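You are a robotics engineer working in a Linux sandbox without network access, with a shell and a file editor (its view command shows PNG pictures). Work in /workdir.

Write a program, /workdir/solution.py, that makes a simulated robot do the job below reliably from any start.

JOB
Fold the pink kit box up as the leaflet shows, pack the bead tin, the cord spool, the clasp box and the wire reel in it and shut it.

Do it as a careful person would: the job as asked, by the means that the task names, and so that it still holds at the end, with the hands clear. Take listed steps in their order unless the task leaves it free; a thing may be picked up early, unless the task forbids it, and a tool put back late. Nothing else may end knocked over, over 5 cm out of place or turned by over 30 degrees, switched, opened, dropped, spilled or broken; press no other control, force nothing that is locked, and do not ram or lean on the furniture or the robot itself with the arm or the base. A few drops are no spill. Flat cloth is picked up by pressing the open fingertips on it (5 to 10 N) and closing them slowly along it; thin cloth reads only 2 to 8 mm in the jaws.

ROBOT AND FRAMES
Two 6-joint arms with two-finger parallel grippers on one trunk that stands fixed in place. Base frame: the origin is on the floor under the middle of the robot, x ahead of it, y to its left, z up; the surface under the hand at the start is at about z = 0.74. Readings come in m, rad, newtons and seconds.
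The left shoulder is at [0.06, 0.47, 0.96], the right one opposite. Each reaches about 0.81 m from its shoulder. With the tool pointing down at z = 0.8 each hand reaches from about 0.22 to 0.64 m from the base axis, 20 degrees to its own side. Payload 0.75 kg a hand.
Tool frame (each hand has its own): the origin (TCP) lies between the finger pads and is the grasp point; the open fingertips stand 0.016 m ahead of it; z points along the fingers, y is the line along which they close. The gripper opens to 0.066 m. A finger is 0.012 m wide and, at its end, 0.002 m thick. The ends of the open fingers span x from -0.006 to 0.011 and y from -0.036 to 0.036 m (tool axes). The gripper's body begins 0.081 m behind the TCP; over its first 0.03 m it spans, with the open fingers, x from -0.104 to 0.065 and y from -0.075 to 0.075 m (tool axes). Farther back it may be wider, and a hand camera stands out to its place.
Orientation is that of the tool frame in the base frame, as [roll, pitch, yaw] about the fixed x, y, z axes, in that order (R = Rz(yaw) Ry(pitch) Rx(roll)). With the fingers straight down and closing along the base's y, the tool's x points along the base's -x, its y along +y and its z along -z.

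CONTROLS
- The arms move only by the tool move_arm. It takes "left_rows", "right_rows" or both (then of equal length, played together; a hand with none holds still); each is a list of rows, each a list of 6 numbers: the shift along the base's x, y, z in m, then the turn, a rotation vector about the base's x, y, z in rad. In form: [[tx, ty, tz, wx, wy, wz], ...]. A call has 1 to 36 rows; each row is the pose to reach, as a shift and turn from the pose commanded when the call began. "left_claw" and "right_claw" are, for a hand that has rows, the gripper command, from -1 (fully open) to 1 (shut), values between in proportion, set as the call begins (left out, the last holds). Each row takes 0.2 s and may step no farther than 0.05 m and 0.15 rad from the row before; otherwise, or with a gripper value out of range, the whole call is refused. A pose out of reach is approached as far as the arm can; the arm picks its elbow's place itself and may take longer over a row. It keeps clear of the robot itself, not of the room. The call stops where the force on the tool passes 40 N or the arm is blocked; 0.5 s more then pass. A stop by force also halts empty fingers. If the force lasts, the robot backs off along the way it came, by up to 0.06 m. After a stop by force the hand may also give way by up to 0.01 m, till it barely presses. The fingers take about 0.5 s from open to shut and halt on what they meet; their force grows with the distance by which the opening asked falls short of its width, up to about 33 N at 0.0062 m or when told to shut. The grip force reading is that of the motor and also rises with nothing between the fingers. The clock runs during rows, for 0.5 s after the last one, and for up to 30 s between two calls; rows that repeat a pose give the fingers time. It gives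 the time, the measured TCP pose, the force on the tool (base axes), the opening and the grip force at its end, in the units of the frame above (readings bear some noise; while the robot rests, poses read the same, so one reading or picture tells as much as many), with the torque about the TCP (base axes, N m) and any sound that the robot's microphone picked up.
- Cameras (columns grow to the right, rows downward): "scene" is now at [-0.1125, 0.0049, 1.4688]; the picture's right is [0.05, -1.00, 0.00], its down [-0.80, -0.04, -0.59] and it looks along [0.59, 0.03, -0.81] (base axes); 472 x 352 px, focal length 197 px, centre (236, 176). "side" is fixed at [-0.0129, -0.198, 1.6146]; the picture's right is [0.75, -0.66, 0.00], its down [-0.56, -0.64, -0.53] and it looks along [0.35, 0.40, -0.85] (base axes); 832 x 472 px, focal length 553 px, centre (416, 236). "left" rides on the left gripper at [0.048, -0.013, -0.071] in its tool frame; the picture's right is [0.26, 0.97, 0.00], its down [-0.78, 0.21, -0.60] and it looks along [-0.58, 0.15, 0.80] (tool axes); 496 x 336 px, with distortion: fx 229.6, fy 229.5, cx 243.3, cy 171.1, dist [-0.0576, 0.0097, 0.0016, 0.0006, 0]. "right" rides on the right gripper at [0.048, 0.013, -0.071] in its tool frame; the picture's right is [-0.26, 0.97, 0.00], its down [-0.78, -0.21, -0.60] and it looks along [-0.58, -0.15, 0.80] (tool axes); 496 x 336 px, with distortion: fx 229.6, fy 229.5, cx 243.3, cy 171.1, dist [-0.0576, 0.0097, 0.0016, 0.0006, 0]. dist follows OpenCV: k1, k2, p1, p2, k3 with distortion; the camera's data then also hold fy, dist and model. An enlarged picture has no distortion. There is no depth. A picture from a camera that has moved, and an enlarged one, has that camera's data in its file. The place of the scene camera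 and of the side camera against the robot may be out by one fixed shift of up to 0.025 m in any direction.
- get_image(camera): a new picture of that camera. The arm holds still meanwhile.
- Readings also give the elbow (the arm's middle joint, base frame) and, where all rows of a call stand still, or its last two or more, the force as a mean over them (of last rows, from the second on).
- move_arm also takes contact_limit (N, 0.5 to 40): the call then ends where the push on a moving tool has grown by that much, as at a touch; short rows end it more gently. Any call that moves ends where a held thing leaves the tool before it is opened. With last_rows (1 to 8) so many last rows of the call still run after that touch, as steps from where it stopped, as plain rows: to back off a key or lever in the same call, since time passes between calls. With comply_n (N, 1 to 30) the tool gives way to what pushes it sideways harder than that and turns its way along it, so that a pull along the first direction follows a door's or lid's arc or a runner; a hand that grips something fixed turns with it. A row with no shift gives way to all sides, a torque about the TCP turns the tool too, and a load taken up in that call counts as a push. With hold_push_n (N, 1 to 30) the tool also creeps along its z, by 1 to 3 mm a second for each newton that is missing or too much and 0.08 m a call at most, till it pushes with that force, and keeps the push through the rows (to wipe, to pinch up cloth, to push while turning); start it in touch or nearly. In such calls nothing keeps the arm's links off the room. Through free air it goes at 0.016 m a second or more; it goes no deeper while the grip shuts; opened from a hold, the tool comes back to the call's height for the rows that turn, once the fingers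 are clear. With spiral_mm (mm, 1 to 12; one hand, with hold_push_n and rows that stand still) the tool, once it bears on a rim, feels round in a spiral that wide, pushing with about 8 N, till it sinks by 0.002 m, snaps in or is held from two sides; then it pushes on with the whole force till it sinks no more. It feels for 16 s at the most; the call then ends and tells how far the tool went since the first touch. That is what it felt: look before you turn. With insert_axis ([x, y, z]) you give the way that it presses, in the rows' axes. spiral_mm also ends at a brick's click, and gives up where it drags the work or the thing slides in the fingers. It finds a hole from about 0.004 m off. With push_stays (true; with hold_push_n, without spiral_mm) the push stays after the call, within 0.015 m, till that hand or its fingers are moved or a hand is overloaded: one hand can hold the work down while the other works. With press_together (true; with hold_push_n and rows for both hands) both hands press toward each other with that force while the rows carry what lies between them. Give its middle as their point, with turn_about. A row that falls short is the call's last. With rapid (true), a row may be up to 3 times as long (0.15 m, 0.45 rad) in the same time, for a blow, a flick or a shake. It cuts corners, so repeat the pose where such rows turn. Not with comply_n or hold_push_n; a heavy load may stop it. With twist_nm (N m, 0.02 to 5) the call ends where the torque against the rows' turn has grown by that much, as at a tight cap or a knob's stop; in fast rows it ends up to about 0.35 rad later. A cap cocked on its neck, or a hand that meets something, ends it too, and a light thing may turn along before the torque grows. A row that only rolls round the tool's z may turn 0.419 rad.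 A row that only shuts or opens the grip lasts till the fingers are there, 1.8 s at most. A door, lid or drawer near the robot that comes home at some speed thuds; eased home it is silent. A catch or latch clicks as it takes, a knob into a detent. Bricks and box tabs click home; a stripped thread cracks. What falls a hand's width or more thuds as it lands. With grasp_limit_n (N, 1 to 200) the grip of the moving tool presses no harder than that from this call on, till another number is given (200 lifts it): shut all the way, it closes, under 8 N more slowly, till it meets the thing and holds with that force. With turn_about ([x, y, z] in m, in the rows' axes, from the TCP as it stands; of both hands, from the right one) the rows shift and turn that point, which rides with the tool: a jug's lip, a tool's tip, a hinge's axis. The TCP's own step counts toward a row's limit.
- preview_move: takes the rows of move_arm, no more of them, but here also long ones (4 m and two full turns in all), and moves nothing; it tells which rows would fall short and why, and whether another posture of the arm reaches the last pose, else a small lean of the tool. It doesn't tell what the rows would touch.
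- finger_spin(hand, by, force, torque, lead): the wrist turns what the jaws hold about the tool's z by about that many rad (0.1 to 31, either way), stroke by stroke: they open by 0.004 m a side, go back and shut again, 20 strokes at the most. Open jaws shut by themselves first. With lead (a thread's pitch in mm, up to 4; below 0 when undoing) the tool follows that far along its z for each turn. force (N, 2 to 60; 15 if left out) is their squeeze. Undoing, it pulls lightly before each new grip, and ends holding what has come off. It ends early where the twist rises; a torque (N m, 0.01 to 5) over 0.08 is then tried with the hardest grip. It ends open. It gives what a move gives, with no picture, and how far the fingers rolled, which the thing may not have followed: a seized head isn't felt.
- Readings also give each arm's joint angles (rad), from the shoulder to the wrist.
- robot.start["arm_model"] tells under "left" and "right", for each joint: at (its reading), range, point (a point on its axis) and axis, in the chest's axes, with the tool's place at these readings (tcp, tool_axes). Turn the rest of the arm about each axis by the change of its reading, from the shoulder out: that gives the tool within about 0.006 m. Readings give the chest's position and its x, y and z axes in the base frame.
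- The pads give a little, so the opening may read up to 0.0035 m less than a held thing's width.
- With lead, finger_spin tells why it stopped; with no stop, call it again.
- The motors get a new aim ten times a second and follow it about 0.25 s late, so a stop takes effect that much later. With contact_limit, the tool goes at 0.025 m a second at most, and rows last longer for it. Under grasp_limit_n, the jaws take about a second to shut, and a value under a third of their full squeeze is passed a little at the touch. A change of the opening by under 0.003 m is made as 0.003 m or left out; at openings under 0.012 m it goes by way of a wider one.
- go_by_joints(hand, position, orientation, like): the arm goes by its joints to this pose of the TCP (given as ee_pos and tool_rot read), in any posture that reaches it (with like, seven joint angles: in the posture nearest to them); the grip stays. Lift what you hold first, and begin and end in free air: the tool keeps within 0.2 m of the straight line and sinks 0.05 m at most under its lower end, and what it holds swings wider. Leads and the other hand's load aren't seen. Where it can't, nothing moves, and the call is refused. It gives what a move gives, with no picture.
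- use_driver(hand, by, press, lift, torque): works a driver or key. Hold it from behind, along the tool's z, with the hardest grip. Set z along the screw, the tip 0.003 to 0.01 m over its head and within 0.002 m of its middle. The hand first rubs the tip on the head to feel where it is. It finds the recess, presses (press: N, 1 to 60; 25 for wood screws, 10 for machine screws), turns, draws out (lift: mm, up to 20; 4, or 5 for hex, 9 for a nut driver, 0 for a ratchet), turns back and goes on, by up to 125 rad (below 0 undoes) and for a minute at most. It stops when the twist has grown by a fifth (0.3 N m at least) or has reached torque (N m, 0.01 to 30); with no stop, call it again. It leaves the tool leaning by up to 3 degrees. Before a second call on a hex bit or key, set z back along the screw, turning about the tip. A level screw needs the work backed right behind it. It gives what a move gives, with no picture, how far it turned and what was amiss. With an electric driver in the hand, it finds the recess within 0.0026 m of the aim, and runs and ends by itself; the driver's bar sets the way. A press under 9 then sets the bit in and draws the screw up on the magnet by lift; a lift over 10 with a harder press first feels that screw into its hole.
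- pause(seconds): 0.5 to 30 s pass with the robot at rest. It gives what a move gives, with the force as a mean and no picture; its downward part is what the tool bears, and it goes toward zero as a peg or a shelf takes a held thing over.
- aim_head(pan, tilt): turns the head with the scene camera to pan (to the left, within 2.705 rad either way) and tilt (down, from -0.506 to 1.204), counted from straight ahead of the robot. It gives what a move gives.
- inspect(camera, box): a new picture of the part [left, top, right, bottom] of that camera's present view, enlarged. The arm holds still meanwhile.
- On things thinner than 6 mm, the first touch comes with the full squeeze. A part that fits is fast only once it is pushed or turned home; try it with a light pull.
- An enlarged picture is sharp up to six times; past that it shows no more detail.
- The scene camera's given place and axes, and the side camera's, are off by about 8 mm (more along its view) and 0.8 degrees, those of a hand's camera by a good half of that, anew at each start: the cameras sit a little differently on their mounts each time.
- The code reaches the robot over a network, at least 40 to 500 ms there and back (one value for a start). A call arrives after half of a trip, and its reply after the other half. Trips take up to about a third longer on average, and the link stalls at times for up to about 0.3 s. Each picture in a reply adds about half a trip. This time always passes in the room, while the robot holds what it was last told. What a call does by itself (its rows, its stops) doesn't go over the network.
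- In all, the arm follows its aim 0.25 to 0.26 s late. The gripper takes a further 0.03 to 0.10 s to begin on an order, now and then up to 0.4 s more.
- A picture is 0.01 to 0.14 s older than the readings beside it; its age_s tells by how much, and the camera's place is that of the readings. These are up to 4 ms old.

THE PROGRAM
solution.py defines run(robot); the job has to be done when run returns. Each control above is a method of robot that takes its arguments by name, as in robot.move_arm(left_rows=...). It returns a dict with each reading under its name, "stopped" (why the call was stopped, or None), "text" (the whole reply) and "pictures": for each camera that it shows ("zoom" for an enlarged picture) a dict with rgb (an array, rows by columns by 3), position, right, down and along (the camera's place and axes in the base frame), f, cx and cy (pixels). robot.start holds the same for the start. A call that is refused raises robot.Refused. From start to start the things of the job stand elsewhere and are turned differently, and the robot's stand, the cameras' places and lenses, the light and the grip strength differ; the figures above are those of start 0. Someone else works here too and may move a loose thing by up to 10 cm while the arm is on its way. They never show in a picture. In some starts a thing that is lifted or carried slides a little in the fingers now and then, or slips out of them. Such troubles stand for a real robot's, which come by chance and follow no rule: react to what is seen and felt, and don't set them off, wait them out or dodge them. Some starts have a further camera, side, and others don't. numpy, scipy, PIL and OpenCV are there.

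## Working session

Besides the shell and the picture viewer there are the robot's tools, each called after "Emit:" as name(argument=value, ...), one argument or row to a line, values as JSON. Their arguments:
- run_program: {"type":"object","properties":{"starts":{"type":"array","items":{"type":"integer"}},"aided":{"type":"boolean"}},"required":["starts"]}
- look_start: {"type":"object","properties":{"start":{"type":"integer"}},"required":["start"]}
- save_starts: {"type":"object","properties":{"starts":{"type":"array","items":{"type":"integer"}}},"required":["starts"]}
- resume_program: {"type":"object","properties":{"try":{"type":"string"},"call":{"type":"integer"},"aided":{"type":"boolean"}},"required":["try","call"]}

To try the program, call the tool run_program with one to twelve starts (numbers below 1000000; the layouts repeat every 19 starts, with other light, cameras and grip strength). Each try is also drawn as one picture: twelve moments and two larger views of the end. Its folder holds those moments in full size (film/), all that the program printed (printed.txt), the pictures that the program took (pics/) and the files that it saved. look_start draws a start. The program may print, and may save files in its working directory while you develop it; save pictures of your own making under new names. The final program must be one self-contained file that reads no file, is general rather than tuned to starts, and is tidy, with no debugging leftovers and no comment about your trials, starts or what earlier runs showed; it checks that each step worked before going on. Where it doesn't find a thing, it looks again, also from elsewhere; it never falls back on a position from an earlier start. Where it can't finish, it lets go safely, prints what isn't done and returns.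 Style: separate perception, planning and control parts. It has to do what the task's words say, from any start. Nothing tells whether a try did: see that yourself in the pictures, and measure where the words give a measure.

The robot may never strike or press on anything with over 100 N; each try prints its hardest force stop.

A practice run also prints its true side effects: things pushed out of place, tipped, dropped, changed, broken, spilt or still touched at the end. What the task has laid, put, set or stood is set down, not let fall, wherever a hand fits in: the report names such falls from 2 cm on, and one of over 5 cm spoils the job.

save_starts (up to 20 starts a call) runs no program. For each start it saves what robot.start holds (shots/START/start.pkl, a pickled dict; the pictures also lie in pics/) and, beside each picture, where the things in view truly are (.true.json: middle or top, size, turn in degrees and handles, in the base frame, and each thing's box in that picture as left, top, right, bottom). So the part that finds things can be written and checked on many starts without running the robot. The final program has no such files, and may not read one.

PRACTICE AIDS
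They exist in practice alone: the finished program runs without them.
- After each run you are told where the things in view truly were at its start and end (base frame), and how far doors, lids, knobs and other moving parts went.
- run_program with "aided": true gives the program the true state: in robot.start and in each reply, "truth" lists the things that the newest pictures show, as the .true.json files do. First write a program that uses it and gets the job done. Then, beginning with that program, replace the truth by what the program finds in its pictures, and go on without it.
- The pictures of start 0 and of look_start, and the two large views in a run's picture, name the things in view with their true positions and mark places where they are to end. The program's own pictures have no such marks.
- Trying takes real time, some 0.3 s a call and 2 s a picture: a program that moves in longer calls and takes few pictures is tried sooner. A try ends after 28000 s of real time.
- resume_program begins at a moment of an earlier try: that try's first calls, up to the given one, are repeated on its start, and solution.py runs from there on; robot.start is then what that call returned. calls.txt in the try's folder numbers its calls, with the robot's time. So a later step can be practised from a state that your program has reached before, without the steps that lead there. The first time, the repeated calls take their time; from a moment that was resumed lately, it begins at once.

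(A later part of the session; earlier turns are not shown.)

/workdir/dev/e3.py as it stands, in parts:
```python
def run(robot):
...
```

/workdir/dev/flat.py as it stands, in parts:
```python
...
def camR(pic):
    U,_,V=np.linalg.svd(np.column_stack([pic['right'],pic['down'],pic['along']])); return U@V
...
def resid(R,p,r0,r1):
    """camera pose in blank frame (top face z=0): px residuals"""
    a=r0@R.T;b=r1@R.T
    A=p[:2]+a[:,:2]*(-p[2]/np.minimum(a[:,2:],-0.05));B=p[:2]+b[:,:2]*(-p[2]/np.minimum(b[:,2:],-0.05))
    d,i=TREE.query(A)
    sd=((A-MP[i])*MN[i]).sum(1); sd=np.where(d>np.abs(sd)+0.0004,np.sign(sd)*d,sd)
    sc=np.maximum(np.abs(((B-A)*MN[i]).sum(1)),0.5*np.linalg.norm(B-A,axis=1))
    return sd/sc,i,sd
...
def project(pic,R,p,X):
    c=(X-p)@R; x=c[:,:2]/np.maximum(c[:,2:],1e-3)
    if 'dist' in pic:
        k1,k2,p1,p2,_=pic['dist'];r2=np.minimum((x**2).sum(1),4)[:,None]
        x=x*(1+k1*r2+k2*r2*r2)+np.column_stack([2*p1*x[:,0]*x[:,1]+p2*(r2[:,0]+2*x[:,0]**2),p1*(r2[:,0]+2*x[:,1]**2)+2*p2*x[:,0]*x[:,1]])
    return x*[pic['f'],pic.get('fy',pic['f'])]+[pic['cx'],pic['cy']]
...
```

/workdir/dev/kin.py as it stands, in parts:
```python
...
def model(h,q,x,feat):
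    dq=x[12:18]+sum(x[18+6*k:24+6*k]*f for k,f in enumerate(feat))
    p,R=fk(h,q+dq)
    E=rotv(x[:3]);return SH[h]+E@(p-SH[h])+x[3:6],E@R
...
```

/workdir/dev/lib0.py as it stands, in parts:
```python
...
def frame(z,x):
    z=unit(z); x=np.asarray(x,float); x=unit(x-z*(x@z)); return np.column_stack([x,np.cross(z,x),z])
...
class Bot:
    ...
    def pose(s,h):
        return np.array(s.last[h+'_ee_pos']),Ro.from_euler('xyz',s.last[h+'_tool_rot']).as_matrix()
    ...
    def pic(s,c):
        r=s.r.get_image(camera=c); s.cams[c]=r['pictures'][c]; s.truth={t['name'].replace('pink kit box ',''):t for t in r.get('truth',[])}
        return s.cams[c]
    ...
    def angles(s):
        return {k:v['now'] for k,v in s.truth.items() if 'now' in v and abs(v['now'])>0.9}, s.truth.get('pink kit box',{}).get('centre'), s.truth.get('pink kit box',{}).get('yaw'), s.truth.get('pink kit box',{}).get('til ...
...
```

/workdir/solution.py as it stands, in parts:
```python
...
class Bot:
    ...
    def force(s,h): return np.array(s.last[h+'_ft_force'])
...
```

```bash
cd /workdir
mkdir -p dev/src; cat > dev/src/10_geometry.py <<'E'
"""Folds the pink kit box, packs the four goods in it and shuts it.

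Parts: geometry, the arm's model, the box's model, perception, planning, control and the job.
Lengths are in metres and angles in radians unless a name or a comment says otherwise.
"""
import itertools
from collections import namedtuple

import cv2
import numpy as np
from scipy.ndimage import map_coordinates
from scipy.optimize import least_squares
from scipy.spatial import cKDTree
from scipy.spatial.transform import Rotation

# ======================================================================== geometry

MM = 0.001
DEG = np.pi / 180
EX, EY, EZ = np.eye(3)
TABLE = 0.74
SIDES = {"left": 1, "right": -1}
OTHER = {"left": "right", "right": "left"}


class Failed(Exception):
    """A step did not work."""


def unit(v):
    v = np.asarray(v, float)
    return v / np.linalg.norm(v)


def turn(vector):
    """Rotation matrix of a rotation vector."""
    return cv2.Rodrigues(np.asarray(vector, float))[0]


def turn_vector(matrix):
    return Rotation.from_matrix(matrix).as_rotvec()


def wrap(angle):
    return (angle + np.pi) % (2 * np.pi) - np.pi


def tool_frame(z, x):
    """Tool axes with the fingers along z and the tool's x as near as may be to x."""
    z = unit(z)
    x = unit(np.asarray(x, float) - z * np.dot(x, z))
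    return np.column_stack([x, np.cross(z, x), z])


DOWN = tool_frame(-EZ, -EX)


E
cat > dev/src/20_arm.py <<'E'
# ======================================================================== the arm's model

UPPER_ARM, UPPER_ARM_BEND, FOREARM, HAND = 0.30585, 0.196, 0.30, 0.1997
TIP = np.array([0.003, 0.0, 0.016])
WRIST_TO_TOOL = np.array([[0, 0, 1.0], [0, 1, 0], [-1, 0, 0]])
STIFFNESS = np.array([80.0, 380.0, 380.0, 65.0, 120.0, 11.0])
SAG = np.array([0.0, 2.85, 2.65, 15.5, 10.0, 20.0]) * 1e-3
PLAY = np.array([5.7, 3.3, 8.2, 2.9, 1.7, 5.8]) * 1e-3
PLAY_PER_LOAD = np.array([0.0, 1.33, 0.0, 0.0, 0.0, 0.0]) * 1e-3
USUAL_JOINTS = np.array([0.0, 0.6, 1.3, 0.0, 1.0, 0.0])

# How far an arm may differ from its readings: the turn and shift of its base and of its camera,
# and for each joint an offset, a flex under load and an error of scale.
ERROR_SPREAD = np.concatenate([[0.005] * 3, [0.005] * 3, [0.012] * 3, [0.004] * 3,
                               [0.02, 0.02, 0.02, 0.04, 0.04, 0.02],
                               [1e-4, 0.002, 0.004, 0.005, 0.005, 1e-4], [0.008] * 3 + [0.002] * 3])


class ArmModel:
    """Kinematics of one arm, as its readings have them and as the cameras show them to be."""

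    def __init__(self, side, shoulder):
        self.side = side
        self.shoulder = np.asarray(shoulder, float)
        self.error = np.zeros(len(ERROR_SPREAD))

    def chain(self, q):
        """A point on each joint's axis, the axes, and the TCP's place and orientation."""
        waist = turn(EZ * q[0])
        lean = q[1] + UPPER_ARM_BEND
        elbow = self.shoulder + waist @ [UPPER_ARM * np.sin(lean), 0, UPPER_ARM * np.cos(lean)]
        forearm = waist @ turn(EY * (q[1] + q[2] - np.pi / 2)) @ turn(EX * q[3])
        wrist = elbow + FOREARM * forearm[:, 0]
        hand = forearm @ turn(EY * q[4]) @ turn(EX * q[5])
        points = np.array([self.shoulder, self.shoulder, elbow, wrist, wrist, wrist])
        axes = np.array([EZ, waist[:, 1], waist[:, 1], forearm[:, 0], forearm[:, 1], hand[:, 0]])
        return points, axes, wrist + HAND * hand[:, 0], hand @ WRIST_TO_TOOL

    def read_pose(self, q):
        return self.chain(q)[2:]

    def read_joints(self, position, rotation):
        """Joint angles of a read TCP pose; beyond reach the arm comes out straight."""
        wrist = position - HAND * rotation[:, 2] - self.shoulder
        span = min(np.linalg.norm(wrist), UPPER_ARM + FOREARM - 1e-6)
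        waist = np.arctan2(wrist[1], wrist[0])
        at_shoulder = np.arccos((UPPER_ARM ** 2 + span ** 2 - FOREARM ** 2) / (2 * UPPER_ARM * span))
        at_elbow = np.arccos((UPPER_ARM ** 2 + FOREARM ** 2 - span ** 2) / (2 * UPPER_ARM * FOREARM))
        shoulder = np.arctan2(np.hypot(*wrist[:2]), wrist[2]) - at_shoulder - UPPER_ARM_BEND
        elbow = np.pi - at_elbow + UPPER_ARM_BEND
        m = (turn(EZ * waist) @ turn(EY * (shoulder + elbow - np.pi / 2))).T @ rotation @ WRIST_TO_TOOL.T
        return np.array([waist, shoulder, elbow, np.arctan2(m[1, 0], -m[2, 0]),
                         np.arccos(np.clip(m[0, 0], -1, 1)), np.arctan2(m[0, 1], m[0, 2])])

    def load(self, q):
        """Torque of the arm's own weight about each joint."""
        points, axes, _, rotation = self.chain(q)
        shoulder, elbow, wrist = points[1:4]
        torque = np.zeros(6)
        for joints, mass, centre in ((2, 0.8, shoulder + 0.68 * (elbow - shoulder)),
                                     (3, 0.74, elbow + 0.6 * (wrist - elbow)),
                                     (6, 0.75, wrist + rotation @ [-0.01, 0, 0.085])):
            lever = centre - points[:joints]
            torque[:joints] += 9.81 * mass * (lever[:, 0] * axes[:joints, 1] - lever[:, 1] * axes[:joints, 0])
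        return torque

    def tip_jacobian(self, q):
        points, axes, position, rotation = self.chain(q)
        return np.cross(axes, position + rotation @ TIP - points).T

    def joint_error(self, q):
        usual = USUAL_JOINTS - [0.8 * SIDES[self.side], 0, 0, 0, 0, 0]
        return self.error[12:18] + self.error[18:24] * self.load(q) + self.error[24:30] * (q - usual)

    def tip_pose(self, q):
        """True place of the shut fingertips and true tool axes at the read joint angles."""
        position, rotation = self.read_pose(q + self.joint_error(q))
        base = turn(self.error[:3])
        return self.shoulder + self.error[3:6] + base @ (position + rotation @ TIP - self.shoulder), base @ rotation

    def solve(self, tip, rotation):
        """Read joint angles that truly bring the fingertips to this pose."""
        base = turn(self.error[:3])
        position = self.shoulder + base.T @ (tip - rotation @ TIP - self.shoulder - self.error[3:6])
        true = self.read_joints(position, base.T @ rotation)
        return true - self.joint_error(true - self.joint_error(true))

    def camera_pose(self, q, mount):
        """True axes and place of the hand's camera; mount holds the given ones in the tool frame."""
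        tip, rotation = self.tip_pose(q)
        return rotation @ mount[0] @ turn(self.error[6:9]), tip + rotation @ (mount[1] + self.error[9:12] - TIP)


E
cat > dev/cal1.py <<'E'
exec(open('/workdir/dev/src/10_geometry.py').read()+open('/workdir/dev/src/20_arm.py').read())
import pickle,sys
sys.path.insert(0,'/workdir/dev')
import flat as FL
np.set_printoptions(precision=3,suppress=True,linewidth=160)
ims=[]
for run in('006_start4','006_start12'):
    t,fl,log=pickle.load(open(f'runs/{run}/log.pkl','rb'));sc,res=pickle.load(open(f'dev/{run}.pkl','rb'))
    c=np.array(t['centre'])+[0,0,0.0018];Rb=turn(EZ*np.radians(t['yaw']+90))
    r0=np.vstack([s[2]['r0'] for s in sc]);r1=np.vstack([s[2]['r1'] for s in sc])
    so=least_squares(lambda x:FL.resid(turn(x[:3])@sc[0][0],sc[0][1]+x[3:6],r0,r1)[0]-x[6],np.zeros(7),loss='cauchy',f_scale=0.5,x_scale=[.01]*3+[.003]*3+[.3])
    Rs,ps=Rb@turn(so.x[:3])@sc[0][0],c+Rb@(sc[0][1]+so.x[3:6]);print(so.x)
    for h in SIDES:
        m=ArmModel(h,[0.06,0.47*SIDES[h],0.96]);D=[]
        for l,(R,p,i) in zip(log,res):
            if l['h']!=h: continue
            pm=np.array(l['last'][h+'_ee_pos']);Rm=Rotation.from_euler('xyz',l['last'][h+'_tool_rot']).as_matrix()
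            D.append(dict(l=l,q=m.read_joints(pm,Rm),R=R,p=p,W=np.linalg.cholesky(np.linalg.inv(i['C'][:6,:6]*1.0+np.diag([1e-3**2]*3+[2e-4**2]*3))).T,ok=i['inl']>0.7 and i['rms']<0.31 and abs(i['bias'])<1,Rc=Rm.T@FL.camR(l['hand']),pc=Rm.T@(l['hand']['position']-pm)))
        st=pickle.load(open(f'shots/{run.split("start")[1]}/start.pkl','rb'));Rm=Rotation.from_euler('xyz',st[h+'_tool_rot']).as_matrix()
        mount=(Rm.T@FL.camR(st['pictures'][h]),Rm.T@(st['pictures'][h]['position']-st[h+'_ee_pos']));print(mount[1]*1000)
        for d in D:
            Rm=FL.camR(d['l']['hand'])@mount[0].T;d['q']=m.read_joints(d['l']['hand']['position']-Rm@mount[1],Rm)
        def cal(S):
            def f(x):
                m.error=x*ERROR_SPREAD;o=[]
                for d in S:
                    R,p=m.camera_pose(d['q'],mount);o.append(d['W']@np.r_[turn_vector(Rb.T@R@d['R'].T),Rb.T@(p-c)-d['p']])
                return np.r_[np.concatenate(o),x]
            so=least_squares(f,np.zeros(30),loss='soft_l1',f_scale=3,max_nfev=15);m.error=so.x*ERROR_SPREAD;return so,np.array([m.tip_pose(d['q'])[0] for d in D])
        G=[d for d in D if d['ok']]
        subs=[cal(G[k::3])[1] for k in range(3)]
        so,full=cal(G);print(run,h,'cost',so.cost,'subset rms mm',[(1000*np.sqrt(((s-full)**2).mean(0))).round(1) for s in subs]);print(so.x.round(1))
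        row=[]
        for d in D[1:25:3]:
            tip,R=m.tip_pose(d['q']);pic=d['l']['scene'];S=3
            u0=FL.project(pic,Rs,ps,tip[None])[0].astype(int)-40
            im=cv2.resize(pic['rgb'][u0[1]:u0[1]+80,u0[0]:u0[0]+80],None,fx=S,fy=S,interpolation=cv2.INTER_CUBIC)
            for y in(-0.034,0.034):
                for uv in FL.project(pic,Rs,ps,np.array([tip+R@[x,y,0] for x in(-0.005,0.005)])): cv2.circle(im,tuple(((uv-u0)*S).astype(int)),1,(0,255,255),-1)
            row.append(im)
        ims.append(np.hstack(row))
cv2.imwrite('dev/m.png',np.vstack(ims)[...,::-1])
E
python3 dev/cal1.py
```

```text
[-0.001  0.002 -0.     0.004  0.    -0.001  0.297]
[ 48.518 -13.159 -70.019]
006_start4 left cost 68.46856985184759 subset rms mm [array([0.3, 0.2, 0.2]), array([0.2, 0.6, 0.2]), array([0.2, 0.2, 0.2])]
[ 1.   0.7 -0.2 -0.  -0.3  0.6  0.2  0.5 -0.5 -0.3 -0.3 -0.9 -0.9 -0.4  0.   1.4 -0.6 -1.4  0.   0.2  0.3 -0.6 -0.1 -0.   0.7  0.5  0.5 -0.7  0.3  0.2]
[ 47.872  13.363 -69.818]
006_start4 right cost 78.95290706192961 subset rms mm [array([0.2, 0.2, 0.8]), array([0.4, 0.3, 0.6]), array([0.4, 0.4, 1.3])]
[-0.5 -0.1  0.1  1.8 -0.   1.  -0.  -0.1 -0.3  1.9  0.4 -0.1  0.3 -0.3 -0.1 -0.6  0.9 -0.3  0.   0.6  0.4  0.5 -0.2 -0.   0.5  0.   1.  -0.7  1.2 -0. ]
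[-0.001  0.002  0.     0.004  0.001 -0.001  0.285]
[ 48.282 -13.749 -69.966]
006_start12 left cost 76.92053882797552 subset rms mm [array([0.3, 0.3, 0.1]), array([0.2, 0.2, 0.5]), array([0.1, 0.1, 0.4])]
[ 0.8 -0.2  0.1  1.3  0.6  0.5 -0.4 -0.4 -0.1 -0.4 -0.4  1.9  0.2  0.7 -0.7 -0.5  0.7  0.  -0.  -0.6  0.6 -1.1  0.2 -0.   0.5  1.3  0.7 -0.3  1.   0.2]
[ 48.19   13.142 -69.281]
006_start12 right cost 109.71568341327954 subset rms mm [array([0.2, 0.2, 0.4]), array([0.4, 0.4, 0.8]), array([0.2, 0.3, 0.8])]
[ 0.5  0.7 -0.  -0.8 -0.4  1.2 -0.2 -0.4  0.2 -0.   0.  -0.7 -0.1 -0.8 -0.7  0.2 -0.4  0.7  0.   1.2  0.5  0.  -0.   0.   0.8  0.6  1.5 -1.3  1.5  0.2]
```

View /workdir/dev/m.png

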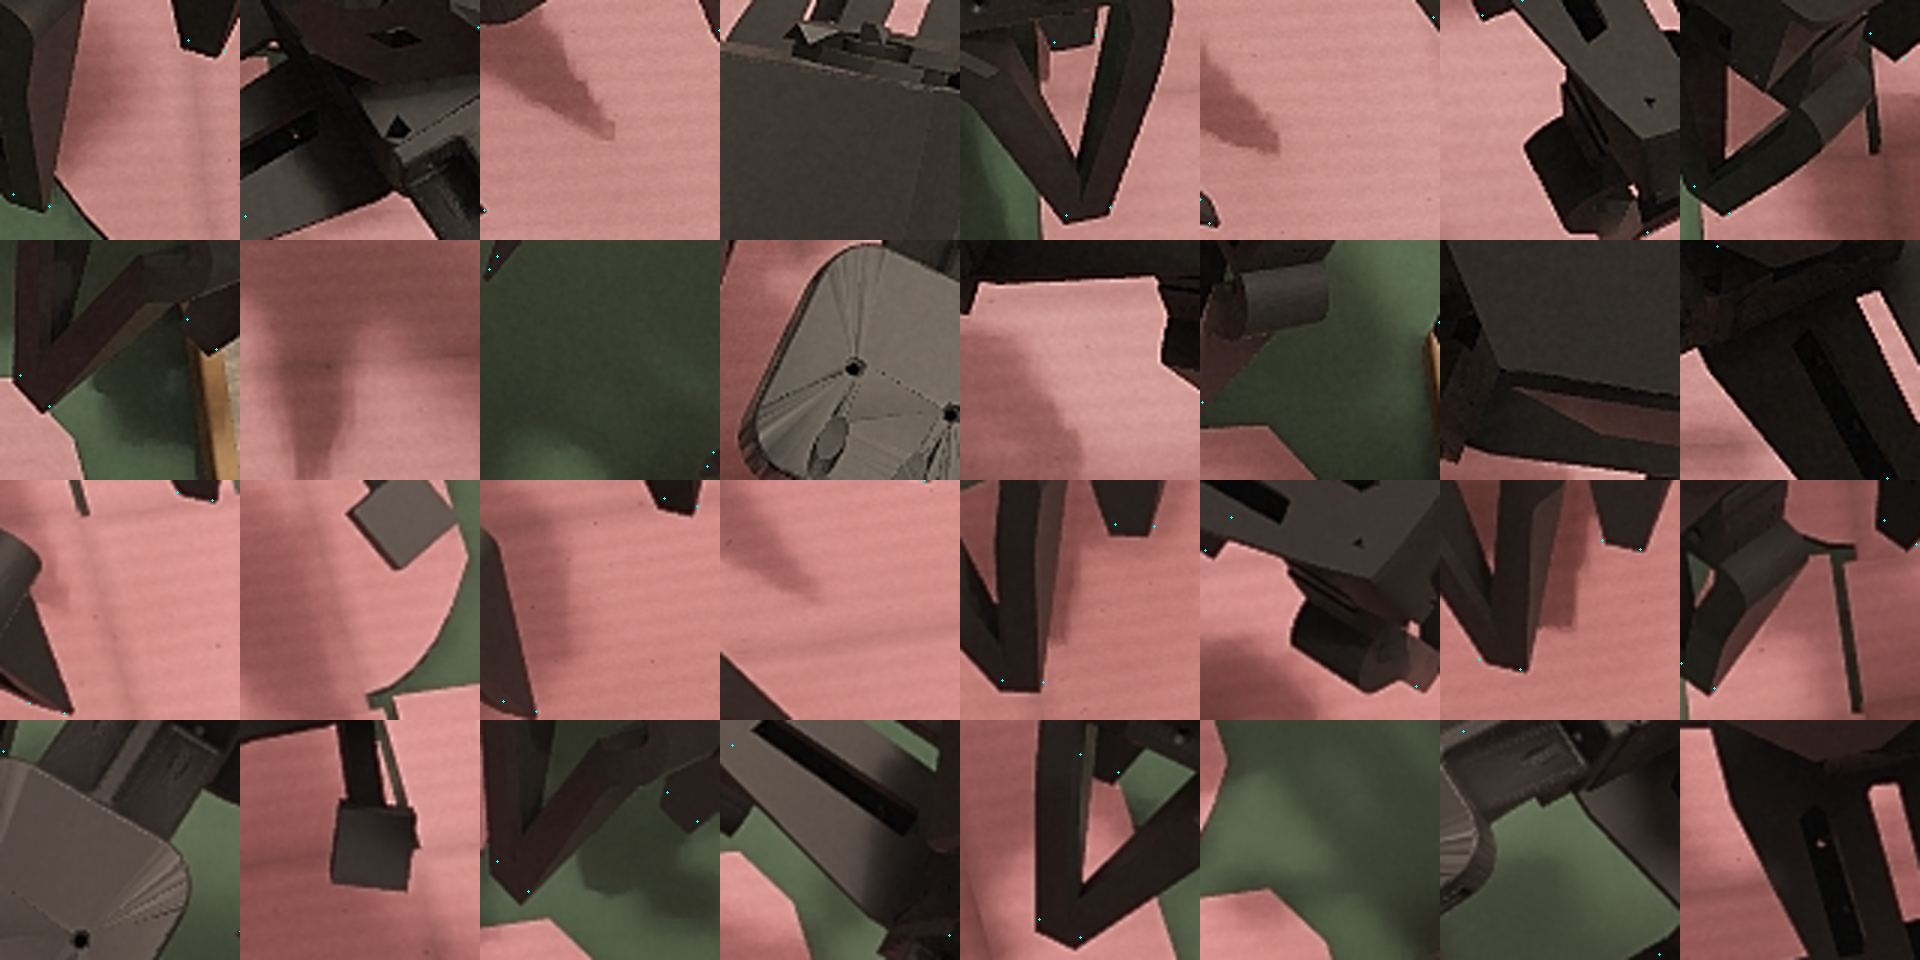

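```bash
cd /workdir; sed -i 's/TIP = np.array(\[0.003, 0.0, 0.016\])/TIP = np.array([0.003, 0.0, 0.0165])/' dev/src/20_arm.py
cat > dev/src/30_box.py <<'E'
# ======================================================================== the box's model
# The box's frame lies in the middle of its floor, half way up the card: x to the lid, y to the left.

CARD = 2.8 * MM
FLOOR = TABLE + CARD
Panel = namedtuple("Panel", "parent pivot outward corners")


def both_halves(half):
    return half + [(x, -y) for x, y in reversed(half)]


def die_cut():
    """The panels of the blank, parents first, from their flat outlines in millimetres."""
    cut = {"floor": (None, (0, 0), (1, 0), both_halves([(-71.6, 86.5), (71.6, 86.5)])),
           "front wall": ("floor", (-71.6, 0), (-1, 0), both_halves([(-118.7, 88.2), (-71.6, 88.2)])),
           "wall top": ("front wall", (-118.7, 0), (-1, 0), both_halves([(-125.2, 84), (-118.7, 84.2)])),
           "inner wall": ("wall top", (-125.2, 0), (-1, 0), both_halves([(-172.2, 81.2), (-125.2, 84)])),
           "back wall": ("floor", (71.6, 0), (1, 0), both_halves([(71.6, 86.5), (118.4, 86.5)])),
           "lid": ("back wall", (118.4, 0), (1, 0), both_halves([(118.4, 82.8), (251.5, 82.8)])),
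           "lid flap": ("lid", (251.5, 0), (1, 0), both_halves([(251.5, 77.8), (291.6, 65.4)]))}
    for side, s in SIDES.items():
        for name, parent, pivot, outward, corners in (
                ("side", "floor", (0, 86.5), (0, 1), [(-69.4, 86.5), (-69.4, 133.6), (69.4, 133.6), (69.4, 86.5)]),
                ("front ear", side + " side", (-68.1, 111), (-1, 0),
                 [(-129.3, 90.1), (-129.3, 122.2), (-109.2, 132), (-68.1, 132), (-68.1, 90.1)]),
                ("back ear", side + " side", (68.1, 111), (1, 0),
                 [(68.1, 90), (68.1, 132), (104.2, 132), (123.4, 122), (123.4, 90)]),
                ("lid wing", "lid", (185, 82.2), (0, 1),
                 [(126.1, 82.2), (127.7, 90), (133, 98), (142, 106), (153, 113), (168.4, 121), (231.1, 121),
                  (246.3, 82.2)])):
            cut[f"{side} {name}"] = (parent, (pivot[0], s * pivot[1]), (outward[0], s * outward[1]),
                                     [(x, s * y) for x, y in corners][::s])
    return {name: Panel(parent, np.append(pivot, 0) * MM, np.append(outward, 0.0),
                        np.pad(np.array(corners, float), ((0, 0), (0, 1))) * MM)
            for name, (parent, pivot, outward, corners) in cut.items()}


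PANELS = die_cut()
OUTLINE = MM * np.array(both_halves([
    (-172.2, 30.3), (-175.2, 32), (-175.2, 63.5), (-172.2, 65), (-172.2, 81.2), (-120.3, 84.2), (-120.3, 90.1),
    (-129.3, 90.1), (-129.3, 122.2), (-109.2, 132), (-69.4, 132), (-69.4, 133.6), (69.4, 133.6), (69.4, 132),
    (104.2, 132), (123.4, 122), (123.4, 90), (120.1, 90), (120.1, 82.8), (126.1, 82.8), (127.7, 90), (133, 98),
    (142, 106), (153, 113), (168.4, 121), (231.1, 121), (246.1, 82.8), (253.1, 82.8), (253.1, 77.3),
    (291.6, 65.4)]))


class Box:
    """Where the box lies and how far each crease is folded."""

    def __init__(self, x, y, yaw, angles=None):
        self.x, self.y, self.yaw = x, y, yaw
        self.angles = {name: 0.0 for name in PANELS} | dict(angles or {})
        self.axes = turn(EZ * yaw)
        self.origin = np.array([x, y, TABLE + CARD / 2])
        self.placed = {"floor": (self.axes, self.origin)}

    def folded(self, angles):
        return Box(self.x, self.y, self.yaw, self.angles | angles)

    def placement(self, name):
        """Rotation and shift that carry a panel from its flat place to its place in the room."""
        if name not in self.placed:
            panel = PANELS[name]
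            rotation, shift = self.placement(panel.parent)
            fold = turn(np.array([panel.outward[1], -panel.outward[0], 0]) * self.angles[name])
            self.placed[name] = rotation @ fold, shift + rotation @ (panel.pivot - fold @ panel.pivot)
        return self.placed[name]

    def on(self, name, flat):
        """Place in the room of points of a panel, given in the flat blank's frame."""
        rotation, shift = self.placement(name)
        return np.asarray(flat) @ rotation.T + shift

    def at(self, x, y, height):
        """Place in the room of a point given in millimetres, its height counted from the table."""
        return self.origin + self.axes @ [x * MM, y * MM, height * MM - CARD / 2]

    def local(self, point):
        """The reverse of at."""
        return ((point - self.origin) @ self.axes + EZ * CARD / 2) / MM


E
cat > dev/src/40_see.py <<'E'
# ======================================================================== perception: cameras and the flat blank


class View:
    """A picture with its camera's lens and pose."""

    def __init__(self, picture):
        self.rgb = np.asarray(picture["rgb"])
        self.focal = np.array([picture["f"], picture.get("fy", picture["f"])], float)
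        self.centre = np.array([picture["cx"], picture["cy"]], float)
        self.distortion = np.array(picture["dist"], float) if picture.get("dist") is not None else None
        u, _, v = np.linalg.svd(np.column_stack([picture["right"], picture["down"], picture["along"]]))
        self.axes, self.position = u @ v, np.array(picture["position"], float)

    def rays(self, pixels):
        """Directions in the camera's own axes."""
        flat = (np.asarray(pixels, float).reshape(-1, 2) - self.centre) / self.focal
        if self.distortion is not None and len(flat):
            flat = cv2.undistortPoints(flat[:, None], np.eye(3), self.distortion)[:, 0]
        return np.column_stack([flat, np.ones(len(flat))])

    def project(self, points):
        seen = (np.asarray(points) - self.position) @ self.axes
        flat = seen[..., :2] / np.maximum(seen[..., 2:], 1e-3)
        if self.distortion is not None:
            k1, k2, p1, p2 = self.distortion[:4]
            r2 = np.minimum((flat ** 2).sum(-1, keepdims=True), 4)
            flat = flat * (1 + k1 * r2 + k2 * r2 ** 2 + 2 * (flat @ [p2, p1])[..., None]) + r2 * [p2, p1]
        return flat * self.focal + self.centre

    def from_above(self, centre, half, pitch, height):
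        """The picture laid on a level plane, rows along x and columns along y, with the grid's points."""
        steps = np.arange(-half, half + pitch / 2, pitch)
        x, y = np.meshgrid(centre[0] + steps, centre[1] + steps, indexing="ij")
        grid = np.dstack([x, y, np.full_like(x, height)])
        pixels = (self.project(grid) - 0.5).astype(np.float32)
        return cv2.remap(self.rgb, pixels[..., 0], pixels[..., 1], cv2.INTER_LINEAR), grid


def channels(rgb, blur=0.8):
    return cv2.GaussianBlur(rgb.astype(np.float32), (0, 0), blur).transpose(2, 0, 1)


def is_card(r, g, b):
    return (r > 1.02 * g) & (r > 95) & (b > 0.86 * g)


def is_table(r, g, b):
    return (g > r) & (g > b) & (g > 35)


def find_blank(view):
    """Rough place of the flat blank, from its shape as seen from above, or None."""
    pitch = 5 * MM
    top, grid = view.from_above((0.4, 0.0), 0.8, pitch, FLOOR)
    r, g, b = channels(top)
    pink = (r > 1.06 * g) & (r > 110) & (b > 0.93 * g) & (b < r)
    evidence = pink.astype(np.float32) - 2 * is_table(r, g, b).astype(np.float32)
    reach = 64
    best = (0.0, None)
    for yaw in np.arange(-180, 180, 3) * DEG:
        shape = np.zeros((2 * reach + 1,) * 2, np.uint8)
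        corners = OUTLINE @ turn(EZ * yaw)[:2, :2].T / pitch + reach
        cv2.fillPoly(shape, [np.round(corners[:, ::-1]).astype(np.int32)], 1)
        rim = cv2.dilate(shape, np.ones((7, 7), np.uint8)) - shape
        score = cv2.filter2D(evidence, -1, (shape - 0.5 * rim).astype(np.float32),
                             borderType=cv2.BORDER_CONSTANT) / shape.sum()
        peak = np.unravel_index(score.argmax(), score.shape)
        if score[peak] > best[0]:
            best = (score[peak], Box(*grid[peak][:2], yaw))
    return best[1] if best[0] > 0.5 else None


def card_rim(view):
    """Rays through the line between card and table, and rays one pixel outside it."""
    r, g, b = channels(view.rgb)
    card = cv2.morphologyEx(is_card(r, g, b).astype(np.uint8), cv2.MORPH_OPEN, np.ones((3, 3)))
    rim = card - cv2.erode(card, cv2.getStructuringElement(cv2.MORPH_CROSS, (3, 3)))
    rows, columns = np.array(np.nonzero(rim[6:-6, 6:-6])) + 6
    soft = cv2.GaussianBlur(card.astype(np.float32), (0, 0), 1.8)
    normals = -np.column_stack([cv2.Sobel(soft, -1, 1, 0)[rows, columns], cv2.Sobel(soft, -1, 0, 1)[rows, columns]])
    normals /= np.linalg.norm(normals, axis=1, keepdims=True) + 1e-9
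    steps = np.arange(-3, 6.01, 0.25)
    across = np.array([rows[:, None] + normals[:, 1:] * steps, columns[:, None] + normals[:, :1] * steps])
    red = map_coordinates(r, across, order=3, mode="nearest")
    beyond = [map_coordinates(c, across[..., -1], order=1, mode="nearest") for c in (r, g, b)]
    keep = is_table(*beyond) & (red[:, 0] - red[:, -1] > 30)
    fall = np.maximum(red[:, :24] - red[:, 2:26], 0) ** 4 + 1e-9
    pixels = np.column_stack([columns, rows]) + 0.5 + normals * (fall @ steps[1:25] / fall.sum(1))[:, None]
    return view.rays(pixels[keep]), view.rays((pixels + normals)[keep])


def outline_samples():
    points, normals = [], []
    for a, b in zip(OUTLINE, np.roll(OUTLINE, -1, 0)):
        count = max(1, int(np.linalg.norm(b - a) / (0.5 * MM)))
        points.append(a + np.outer((np.arange(count) + 0.5) / count, b - a))
        normals.append(np.tile(unit([a[1] - b[1], b[0] - a[0]]), (count, 1)))
    return cKDTree(np.vstack(points)), np.vstack(normals)


OUTLINE_POINTS, OUTLINE_NORMALS = outline_samples()
Sighting = namedtuple("Sighting", "axes position weight good")


def outline_misfit(axes, position, rays, outer_rays):
    """Pixels by which rays miss the blank's outline, for a camera pose in the blank's frame."""
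    hits = []
    for bundle in (rays @ axes.T, outer_rays @ axes.T):
        hits.append(position[:2] + bundle[:, :2] * (CARD / 2 - position[2]) / np.minimum(bundle[:, 2:], -0.05))
    distance, nearest = OUTLINE_POINTS.query(hits[0])
    normals, pixel = OUTLINE_NORMALS[nearest], hits[1] - hits[0]
    off = ((hits[0] - OUTLINE_POINTS.data[nearest]) * normals).sum(1)
    off = np.where(distance > np.abs(off) + 0.4 * MM, np.sign(off) * distance, off)
    return off / np.maximum(np.abs((pixel * normals).sum(1)), 0.5 * np.linalg.norm(pixel, axis=1) + 1e-9)


def sight_blank(rim, axes, position, box, scales=(20, 6, 2, 0.6)):
    """A camera's pose in the flat blank's frame, refined from a guess of it in the room."""
    axes, position = box.axes.T @ axes, (position - box.origin) @ box.axes
    if len(rim[0]) < 150:
        return Sighting(axes, position, np.zeros((6, 6)), False)
    spread = np.array([0.05] * 3 + [0.02] * 3)
    change = np.zeros(7)
    for scale in scales:
        def misfit(x):
            return np.r_[outline_misfit(turn(x[:3]) @ axes, position + x[3:6], *rim) - x[6],
                         x[:6] / spread * scale, np.full(9, x[6] * scale / 2)]
        fit = least_squares(misfit, change, loss="cauchy", f_scale=scale, x_scale=np.r_[spread, 2], max_nfev=25)
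        change = fit.x
    off = fit.fun[:len(rim[0])]
    near = np.abs(off) < 1
    covariance = np.linalg.inv(fit.jac.T @ fit.jac + 1e-6 * np.eye(7))[:6, :6] + np.diag([1e-6] * 3 + [4e-8] * 3)
    good = near.mean() > 0.66 and np.sqrt(np.mean(off[near] ** 2)) < 0.36 and abs(change[6]) < 1.5
    return Sighting(turn(change[:3]) @ axes, position + change[3:6],
                    np.linalg.cholesky(np.linalg.inv(covariance)).T, good)


def sighting_misfit(sighting, axes, position, box):
    return sighting.weight @ np.r_[turn_vector(box.axes.T @ axes @ sighting.axes.T),
                                   (position - box.origin) @ box.axes - sighting.position]


def calibrate_arm(model, mount, views, box):
    """Fits an arm's errors to its hand camera's views of the flat blank; tells how many views agree."""
    joints, rims = [], [card_rim(view) for view in views]
    for view in views:
        tool = view.axes @ mount[0].T
        joints.append(model.read_joints(view.position - tool @ mount[1], tool))
    for scales in ((20, 6, 2, 0.6), (5, 2, 0.6), (2, 0.6)):
        seen = [(q, sight_blank(rim, *model.camera_pose(q, mount), box, scales)) for q, rim in zip(joints, rims)]
        seen = [(q, sighting) for q, sighting in seen if sighting.good]

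        def misfit(x):
            model.error = x * ERROR_SPREAD
            return np.concatenate([sighting_misfit(sighting, *model.camera_pose(q, mount), box)
                                   for q, sighting in seen] + [x])
        fit = least_squares(misfit, model.error / ERROR_SPREAD, loss="soft_l1", f_scale=2, max_nfev=40)
        model.error = fit.x * ERROR_SPREAD
    return int((np.linalg.norm(fit.fun[:6 * len(seen)].reshape(-1, 6), axis=1) < 6).sum())


E
cat > dev/src/60_control.py <<'E'
# ======================================================================== control

Way = namedtuple("Way", "tip rotation force", defaults=(np.zeros(3),))
OPEN, SHUT = 66 * MM, 0.0


class Arm:
    """One arm's state, and the commands that make its soft joints follow a path of the fingertips."""

    def __init__(self, side, start):
        chest = np.array(start["chest position"]) + start["arm_model"][side]["point"][1]
        self.side, self.model = side, ArmModel(side, chest)
        self.heading = np.zeros(6)
        self.take(start)
        self.commanded = (self.read[0], DOWN)

    def take(self, reply):
        self.read = (np.array(reply[self.side + "_ee_pos"]),
                     Rotation.from_euler("xyz", reply[self.side + "_tool_rot"]).as_matrix())
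        self.q = self.model.read_joints(*self.read)
        self.gap = reply[self.side + "_finger_gap"]
        self.force = np.array(reply[self.side + "_ft_force"])

    @property
    def pose(self):
        return Way(*self.model.tip_pose(self.q))

    def aims(self, path):
        """Poses to command for a path, with sag, friction and the wanted push allowed for."""
        poses, before = [], self.q
        for way in path:
            q = self.model.solve(way.tip, way.rotation)
            self.heading = np.clip(self.heading + (q - before) / 0.002, -1, 1)
            load = self.model.load(q)
            push = self.model.tip_jacobian(q).T @ way.force / STIFFNESS
            poses.append(self.model.read_pose(q - SAG * load + push
                                              + self.heading * (PLAY + PLAY_PER_LOAD * np.abs(load))))
            before = q
        return poses


class Body:
    """The robot's arms, head and cameras."""

    def __init__(self, robot):
        self.robot = robot
        self.arms = {side: Arm(side, robot.start) for side in SIDES}
        self.mounts = {side: [] for side in SIDES}
        self.heard = ""
        self.scene = None

    def take(self, reply):
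        for arm in self.arms.values():
            arm.take(reply)
        self.heard += reply["text"].lower()

    def unwind(self, side, position, rotation):
        """Goes by the joints to a read pose, after which the commanded pose is known exactly."""
        self.take(self.robot.go_by_joints(hand=side, position=[float(v) for v in position],
                                          orientation=Rotation.from_matrix(rotation).as_euler("xyz").tolist()))
        self.arms[side].commanded = (np.array(position, float), rotation)

    def follow(self, paths, gaps=None, **options):
        """Plays paths of one way point a row, together; gaps gives openings of the fingers."""
        aims = {side: self.arms[side].aims(path) for side, path in paths.items()}
        length = max(len(poses) for poses in aims.values())
        for first in range(0, length, 36):
            call, last = dict(options), {}
            for side, poses in aims.items():
                position, rotation = self.arms[side].commanded
                part = [poses[min(k, len(poses) - 1)] for k in range(first, min(first + 36, length))]
                call[side + "_rows"] = [np.r_[p - position, turn_vector(r @ rotation.T)].tolist() for p, r in part]
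                last[side] = part[-1]
                if gaps and side in gaps:
                    call[side + "_claw"] = float(np.clip(1 - 2 * gaps[side] / OPEN, -1, 1))
            reply = self.robot.move_arm(**call)
            self.take(reply)
            cut_short = reply["stopped"] or "out of reach" in reply["text"]
            for side in aims:
                self.arms[side].commanded = self.arms[side].read if cut_short else last[side]
            if cut_short:
                raise Failed(f"a move was cut short: {reply['stopped'] or 'out of reach'}")

    def aim_head(self, pan, tilt):
        self.take(self.robot.aim_head(pan=pan, tilt=tilt))
        self.scene = View(self.robot.get_image(camera="scene")["pictures"]["scene"])

    def look(self, points):
        """An enlarged scene picture that holds these points."""
        pixels = self.scene.project(points)
        size = self.scene.rgb.shape[1::-1]
        corners = np.clip([np.floor(pixels.min(0)), np.ceil(pixels.max(0))], 0, size)
        view = View(self.robot.inspect(camera="scene", box=corners.astype(int).ravel().tolist())["pictures"]["zoom"])
        view.axes, view.position = self.scene.axes, self.scene.position
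        return view

    def hand_view(self, side):
        view = View(self.robot.get_image(camera=side)["pictures"][side])
        position, rotation = self.arms[side].read
        self.mounts[side].append((rotation.T @ view.axes, (view.position - position) @ rotation))
        return view

    def mount(self, side):
        """The hand camera's given axes and place in the tool frame."""
        axes, places = zip(*self.mounts[side])
        return Rotation.from_matrix(np.array(axes)).mean().as_matrix(), np.median(places, axis=0)


E
cat > dev/src/50_plan.py <<'E'
# ======================================================================== planning


def line(model, start, end, step=0.03, turn_step=0.11):
    """Way points on a straight line; the tool turns as it would if the joints went straight there."""
    a, b = model.solve(*start[:2]), model.solve(*end[:2])
    swing = turn_vector(end.rotation @ start.rotation.T)
    count = max(1, int(np.ceil(np.linalg.norm(end.tip - start.tip) / step - 1e-6)))
    while True:
        shares = np.arange(count + 1) / count
        if np.linalg.norm(swing) < 0.6:
            rotations = [turn(swing * s) @ start.rotation for s in shares]
        else:
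            rotations = [model.tip_pose(a + (b - a) * s)[1] for s in shares]
        if all(np.linalg.norm(turn_vector(r @ before.T)) <= turn_step for before, r in zip(rotations, rotations[1:])):
            return [Way(start.tip + (end.tip - start.tip) * s, r, start.force + (end.force - start.force) * s)
                    for s, r in zip(shares[1:], rotations[1:])]
        count += 1 + count // 6


def comfortable(q):
    """Whether joint angles keep clear of their stops, a straight elbow and a straight wrist."""
    return 0.55 < q[2] < 2.9 and q[1] < 1.19 and abs(q[3]) < 2.6 and 0.3 < q[4] < 2.12 and abs(q[5]) < 2.9


def survey_poses(model, box, count):
    """Varied hand poses from which the hand's camera sees much of the flat blank's outline."""
    random = np.random.default_rng(0)
    rim = box.on("floor", np.pad(OUTLINE_POINTS.data[::40], ((0, 0), (0, 1))))
    poses = []
    for _ in range(20000):
        tip = box.at(random.uniform(-120, 140), random.uniform(-140, 140), random.uniform(70, 150))
        heading = np.arctan2(*(tip - model.shoulder)[1::-1])
        rotation = (turn(EZ * heading) @ turn([random.uniform(-0.6, 0.6), random.uniform(-0.8, 0.3), 0])
                    @ turn(EZ * random.uniform(-2.4, 2.4)) @ DOWN)
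        q = model.solve(tip, rotation)
        if not comfortable(q) or abs(q[3]) > 1.4 or q[4] < 0.5 or (tip - 0.13 * rotation[:, 2])[0] < 0.3:
            continue
        rays = (rim - tip) @ rotation - [0.045, 0, -0.087]
        ahead, aside = np.arctan2(-rays[:, 0], rays[:, 2]), np.arctan2(rays[:, 1], np.hypot(rays[:, 0], rays[:, 2]))
        in_view = (ahead > 0.1) & (ahead < 1.2) & (np.abs(aside) < np.where(ahead < 0.45, 0.7, 0.3))
        if in_view.mean() > 0.3:
            poses.append((q, Way(tip, rotation)))
            if len(poses) == 12 * count:
                break
    chosen = poses[:1]
    while len(chosen) < min(count, len(poses)):
        chosen.append(max(poses, key=lambda pose: min(
            np.linalg.norm((pose[0] - q) * [4, 2, 1.5, 1, 1, 0.6]) for q, _ in chosen)))
    return [way for _, way in sorted(chosen, key=lambda pose: pose[0][5] + pose[0][3])]


E
cat > dev/devkit.py <<'E'
import pickle,base64,zlib,traceback,time
np.set_printoptions(precision=1,suppress=True,linewidth=170)
_F=open('out.txt','w')
def log(*a): print(*a,file=_F,flush=True)
class Spy:
    def __init__(s,r,n=0): s.r=r;s.n=n;s.start=r.start;s.Refused=r.Refused;s.truth={};s.t=0
    def __getattr__(s,k):
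        f=getattr(s.r,k)
        def g(**kw):
            s.n+=1;r=f(**kw);s.t=r.get('t',s.t)
            if k in('inspect','get_image'): s.truth={t['name'].replace('pink kit box ',''):t for t in r.get('truth',[])}
            else:
                for l in r['text'].split('\n'):
                    if not l.startswith(('t:','left_','right_','chest','head','left joints','right joints','stops so far')): log('   >>',s.n,l)
            return r
        return g
    def state(s):
        b=s.truth.get('pink kit box',{})
        return f"[{s.n} t{s.t:.0f}] "+' '.join(f"{''.join(w[0] for w in k.split())}={v['now']:.0f}" for k,v in sorted(s.truth.items()) if 'now' in v and abs(v['now'])>0.9)+f" {b.get('centre')} {b.get('yaw',-90)+90} tilt {b.get('tilt')}"
def _plain(o):
    if type(o).__module__ in('builtins','numpy') or isinstance(o,np.generic):
        if isinstance(o,dict): return {k:_plain(v) for k,v in o.items()}
        if type(o) in(list,tuple): return type(o)(_plain(v) for v in o)
        return o
    if isinstance(o,Spy): return {'__spy__':o.n}
    if isinstance(o,tuple): return {'__nt__':type(o).__name__,'v':[_plain(v) for v in o]}
    return {'__cls__':type(o).__name__,'id':id(o),'d':_plain(o.__dict__)}
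def _build(o,spy,memo):
    if isinstance(o,dict):
        if '__spy__' in o: spy.n=o['__spy__'];return spy
        if '__nt__' in o: return globals()[o['__nt__']](*[_build(v,spy,memo) for v in o['v']])
        if '__cls__' in o:
            if o['id'] not in memo:
                x=memo[o['id']]=object.__new__(globals()[o['__cls__']]);x.__dict__.update(_build(o['d'],spy,memo))
            return memo[o['id']]
        return {k:_build(v,spy,memo) for k,v in o.items()}
    if type(o) in(list,tuple): return type(o)(_build(v,spy,memo) for v in o)
    return o
def checkpoint(name,obj,spy):
    pickle.dump(_plain(obj),open(f'ck_{name}.pkl','wb'));log('CHECKPOINT',name,'call',spy.n)
def restore(spy): return _build(pickle.loads(zlib.decompress(base64.b64decode(STATE))),spy,{})
def run(robot):
    try: main(Spy(robot))
    except Exception: log(traceback.format_exc());print('EXC')
E
cat > dev/build.py <<'E'
import sys,glob,base64,zlib
src=''.join(open(f).read() for f in sorted(glob.glob('/workdir/dev/src/*.py')))
if len(sys.argv)>1:
    src+='\n'+open('/workdir/dev/devkit.py').read()
    for a in sys.argv[1:]:
        if a.endswith('.pkl'): src+='\nSTATE=%r\n'%base64.b64encode(zlib.compress(open(a,'rb').read())).decode()
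        else: src+='\n'+open(a).read()
open('/workdir/solution.py','w').write(src.rstrip()+'\n')
compile(src,'solution.py','exec')
E
cat > dev/x0.py <<'E'
def go(body,side,*ways,step=0.03,gap=None,**o):
    arm=body.arms[side];path=[];at=arm.pose
    for w in ways: path+=line(arm.model,at,w,step);at=w
    body.follow({side:path},None if gap is None else {side:gap},**o)
PARK={s:Way(np.array([0.30,0.36*v,0.95]),DOWN) for s,v in SIDES.items()}
def setup(robot):
    body=Body(robot)
    for s in SIDES: body.unwind(s,PARK[s].tip+[0,0,0.02],DOWN)
    body.aim_head(0.0,0.95)
    box=find_blank(body.scene);log('rough',box.x,box.y,box.yaw/DEG)
    flat=np.pad(OUTLINE,((0,0),(0,1)))
    views=[body.look(box.on('floor',flat[k]*1.15)) for k in(flat[:,0]<0.13,flat[:,0]>0.06)]
    rim=[np.vstack(r) for r in zip(*map(card_rim,views))]
    s=sight_blank(rim,body.scene.axes,body.scene.position,box);log('scene',s.good,robot.state())
    body.scene.axes,body.scene.position=box.axes@s.axes,box.origin+box.axes@s.position
    for side,arm in body.arms.items():
        vs=[]
        for w in survey_poses(arm.model,box,10):
            go(body,side,w,w);vs.append(body.hand_view(side))
        go(body,side,PARK[side])
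        t=time.process_time();n=calibrate_arm(arm.model,body.mount(side),vs,box);log(side,n,arm.model.error/ERROR_SPREAD,time.process_time()-t)
    return body,box
def tool(box,tilt,toward,roll):
    """tip points toward azimuth `toward` (box frame, deg), tool x (before tilt) at azimuth roll"""
    a=toward*DEG
    return box.axes@turn(np.array([np.sin(a),-np.cos(a),0])*tilt*DEG)@turn(EZ*(roll+180)*DEG)@DOWN
def snap(body,box,tag,side=False,c=(0,0),h=(140,150)):
    v=body.look([box.at(c[0]+x*h[0],c[1]+y*h[1],z) for x in(-1,1) for y in(-1,1) for z in(0,50)])
    log(tag,body.robot.state(),*[(s[0],box.local(a.pose.tip),a.force@box.axes) for s,a in body.arms.items() if a.pose.tip[2]<0.9])
    if side:
        sv=View(SIDEPIC(body));p=sv.project(np.array([box.at(c[0]+x*h[0],c[1]+y*h[1],z) for x in(-1,1) for y in(-1,1) for z in(0,50)]))
        body.robot.inspect(camera='side',box=np.clip([p.min(0),p.max(0)],0,sv.rgb.shape[1::-1]).astype(int).ravel().tolist())
    return v
_SP=[]
def SIDEPIC(body):
    if not _SP: _SP.append(body.robot.get_image(camera='side')['pictures']['side'])
    return _SP[0]
E
cat > dev/x.py <<'E'
def main(robot):
    body,box=setup(robot)
    checkpoint('cal',(body,box),robot)
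    Rh=tool(box,30,70,-110)
    go(body,'right',Way(box.at(0,-40,30),Rh),gap=0)
    go(body,'right',Way(box.at(0,-40,5),Rh),step=0.006);log(box.local(body.arms['right'].pose.tip),body.arms['right'].force)
    w=Way(box.at(0,-40,5),Rh,-10*EZ);body.follow({'right':[w]*2});log(box.local(body.arms['right'].pose.tip),body.arms['right'].force)
    R=tool(box,30,-90,180)
    go(body,'left',Way(box.at(0,139,25),R),gap=0)
    for z in(4,2,1,0.3,-0.5,-1.5):
        go(body,'left',Way(box.at(0,139,z),R),step=0.005);log(z,box.local(body.arms['left'].pose.tip),body.arms['left'].force)
    checkpoint('touch',(body,box),robot)
    snap(body,box,'touch',True)
E
python3 dev/build.py dev/x0.py dev/x.py
```

```text
(no output)
```

Emit:
run_program(
  starts=[4],
  aided=true,
)

```text
start 4: the program ran to its end; ended at 155 s after 62 calls; force stops 0; side effects: kit box is still touched; kit box left side is still touched; picture: runs/010_start4/film.png
truly, at the start (base frame, m): pink kit box middle [0.353, -0.049, 0.741], turned -80.0 degrees; bead tin middle [0.499, -0.306, 0.759], turned -88.0 degrees; pink kit box inside top [0.354, -0.048, 0.743], turned -80.0 degrees; cord spool middle [0.495, -0.226, 0.759], turned -88.0 degrees; clasp box middle [0.415, -0.229, 0.759], turned -88.0 degrees; wire reel middle [0.419, -0.309, 0.758], turned -88.0 degrees; goods board middle [0.457, -0.268, 0.745], turned -88.0 degrees; pink kit box left front ear middle [0.237, 0.043, 0.741], turned to -0.0 degrees (shut 90.0, open 0.0); pink kit box left side middle [0.333, 0.06, 0.741], turned to 0.0 degrees (shut 90.0, open 0.0); pink kit box front wall middle [0.259, -0.065, 0.741], turned to -0.0 degrees (shut 90.0, open 0.0); pink kit box wall top middle [0.232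, -0.07, 0.741], turned to -0.0 degrees (shut 90.0, open 0.0); pink kit box inner wall middle [0.206, -0.075, 0.741], turned to -0.0 degrees (shut 90.0, open 0.0); pink kit box left back ear middle [0.426, 0.076, 0.741], turned to 0.0 degrees (shut 90.0, open 0.0); pink kit box back wall middle [0.446, -0.032, 0.741], turned to -0.0 degrees (shut 90.0, open 0.0); pink kit box right front ear middle [0.276, -0.174, 0.741], turned to -0.0 degrees (shut 90.0, open 0.0); pink kit box right side middle [0.372, -0.157, 0.741], turned to 0.0 degrees (shut 90.0, open 0.0)
truly, at the end (base frame, m): pink kit box middle [0.354, -0.046, 0.741], turned -80.0 degrees; bead tin middle [0.499, -0.306, 0.759], turned -88.0 degrees; pink kit box inside top [0.356, -0.046, 0.743], turned -80.0 degrees; cord spool middle [0.495, -0.226, 0.759], turned -88.0 degrees; clasp box middle [0.415, -0.229, 0.759], turned -88.0 degrees; wire reel middle [0.419, -0.309, 0.758], turned -88.0 degrees; pink kit box left side middle [0.335, 0.062, 0.742], turned to 0.0 degrees (shut 90.0, open 0.0); pink kit box right side middle [0.373, -0.155, 0.742], turned to 0.0 degrees (shut 90.0, open 0.0); pink kit box left back ear middle [0.428, 0.079, 0.742], turned to 0.0 degrees (shut 90.0, open 0.0); pink kit box left front ear middle [0.239, 0.045, 0.742], turned to 0.0 degrees (shut 90.0, open 0.0); pink kit box front wall middle [0.26, -0.063, 0.742], turned to 0.0 degrees (shut 90.0, open 0.0); pink kit box back wall middle [0.448, -0.03, 0.741], turned to 0.0 degrees (shut 90.0, open 0.0); pink kit box right front ear middle [0.277, -0.171, 0.742], turned to 0.0 degrees (shut 90.0, open 0.0); pink kit box right back ear middle [0.466, -0.138, 0.742], turned to 0.0 degrees (shut 90.0, open 0.0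); pink kit box wall top middle [0.234, -0.067, 0.742], turned to -0.0 degrees (shut 90.0, open 0.0); pink kit box inner wall middle [0.208, -0.072, 0.742], turned to -0.0 degrees (shut 90.0, open 0.0)
truly, parts that move: pink kit box left front ear turns from 90 (shut) to 0 (open) degrees: -0 at the start, -0 to -0 on the way, 0 at the end; pink kit box left side turns from 90 (shut) to 0 (open) degrees: 0 at the start, 0 to 0 on the way, 0 at the end; pink kit box front wall turns from 90 (shut) to 0 (open) degrees: -0 at the start, -0 to -0 on the way, 0 at the end; pink kit box wall top turns from 90 (shut) to 0 (open) degrees: -0 at the start, -0 to -0 on the way, -0 at the end; pink kit box inner wall turns from 90 (shut) to 0 (open) degrees: -0 at the start, -0 to -0 on the way, -0 at the end; pink kit box left back ear turns from 90 (shut) to 0 (open) degrees: 0 at the start, 0 to 0 on the way, 0 at the end; pink kit box back wall turns from 90 (shut) to 0 (open) degrees: -0 at the start, -0 to -0 on the way, 0 at the end; pink kit box right front ear turns from 90 (shut) to 0 (open) degrees: -0 at the start, -0 to -0 on the way, 0 at the end
```

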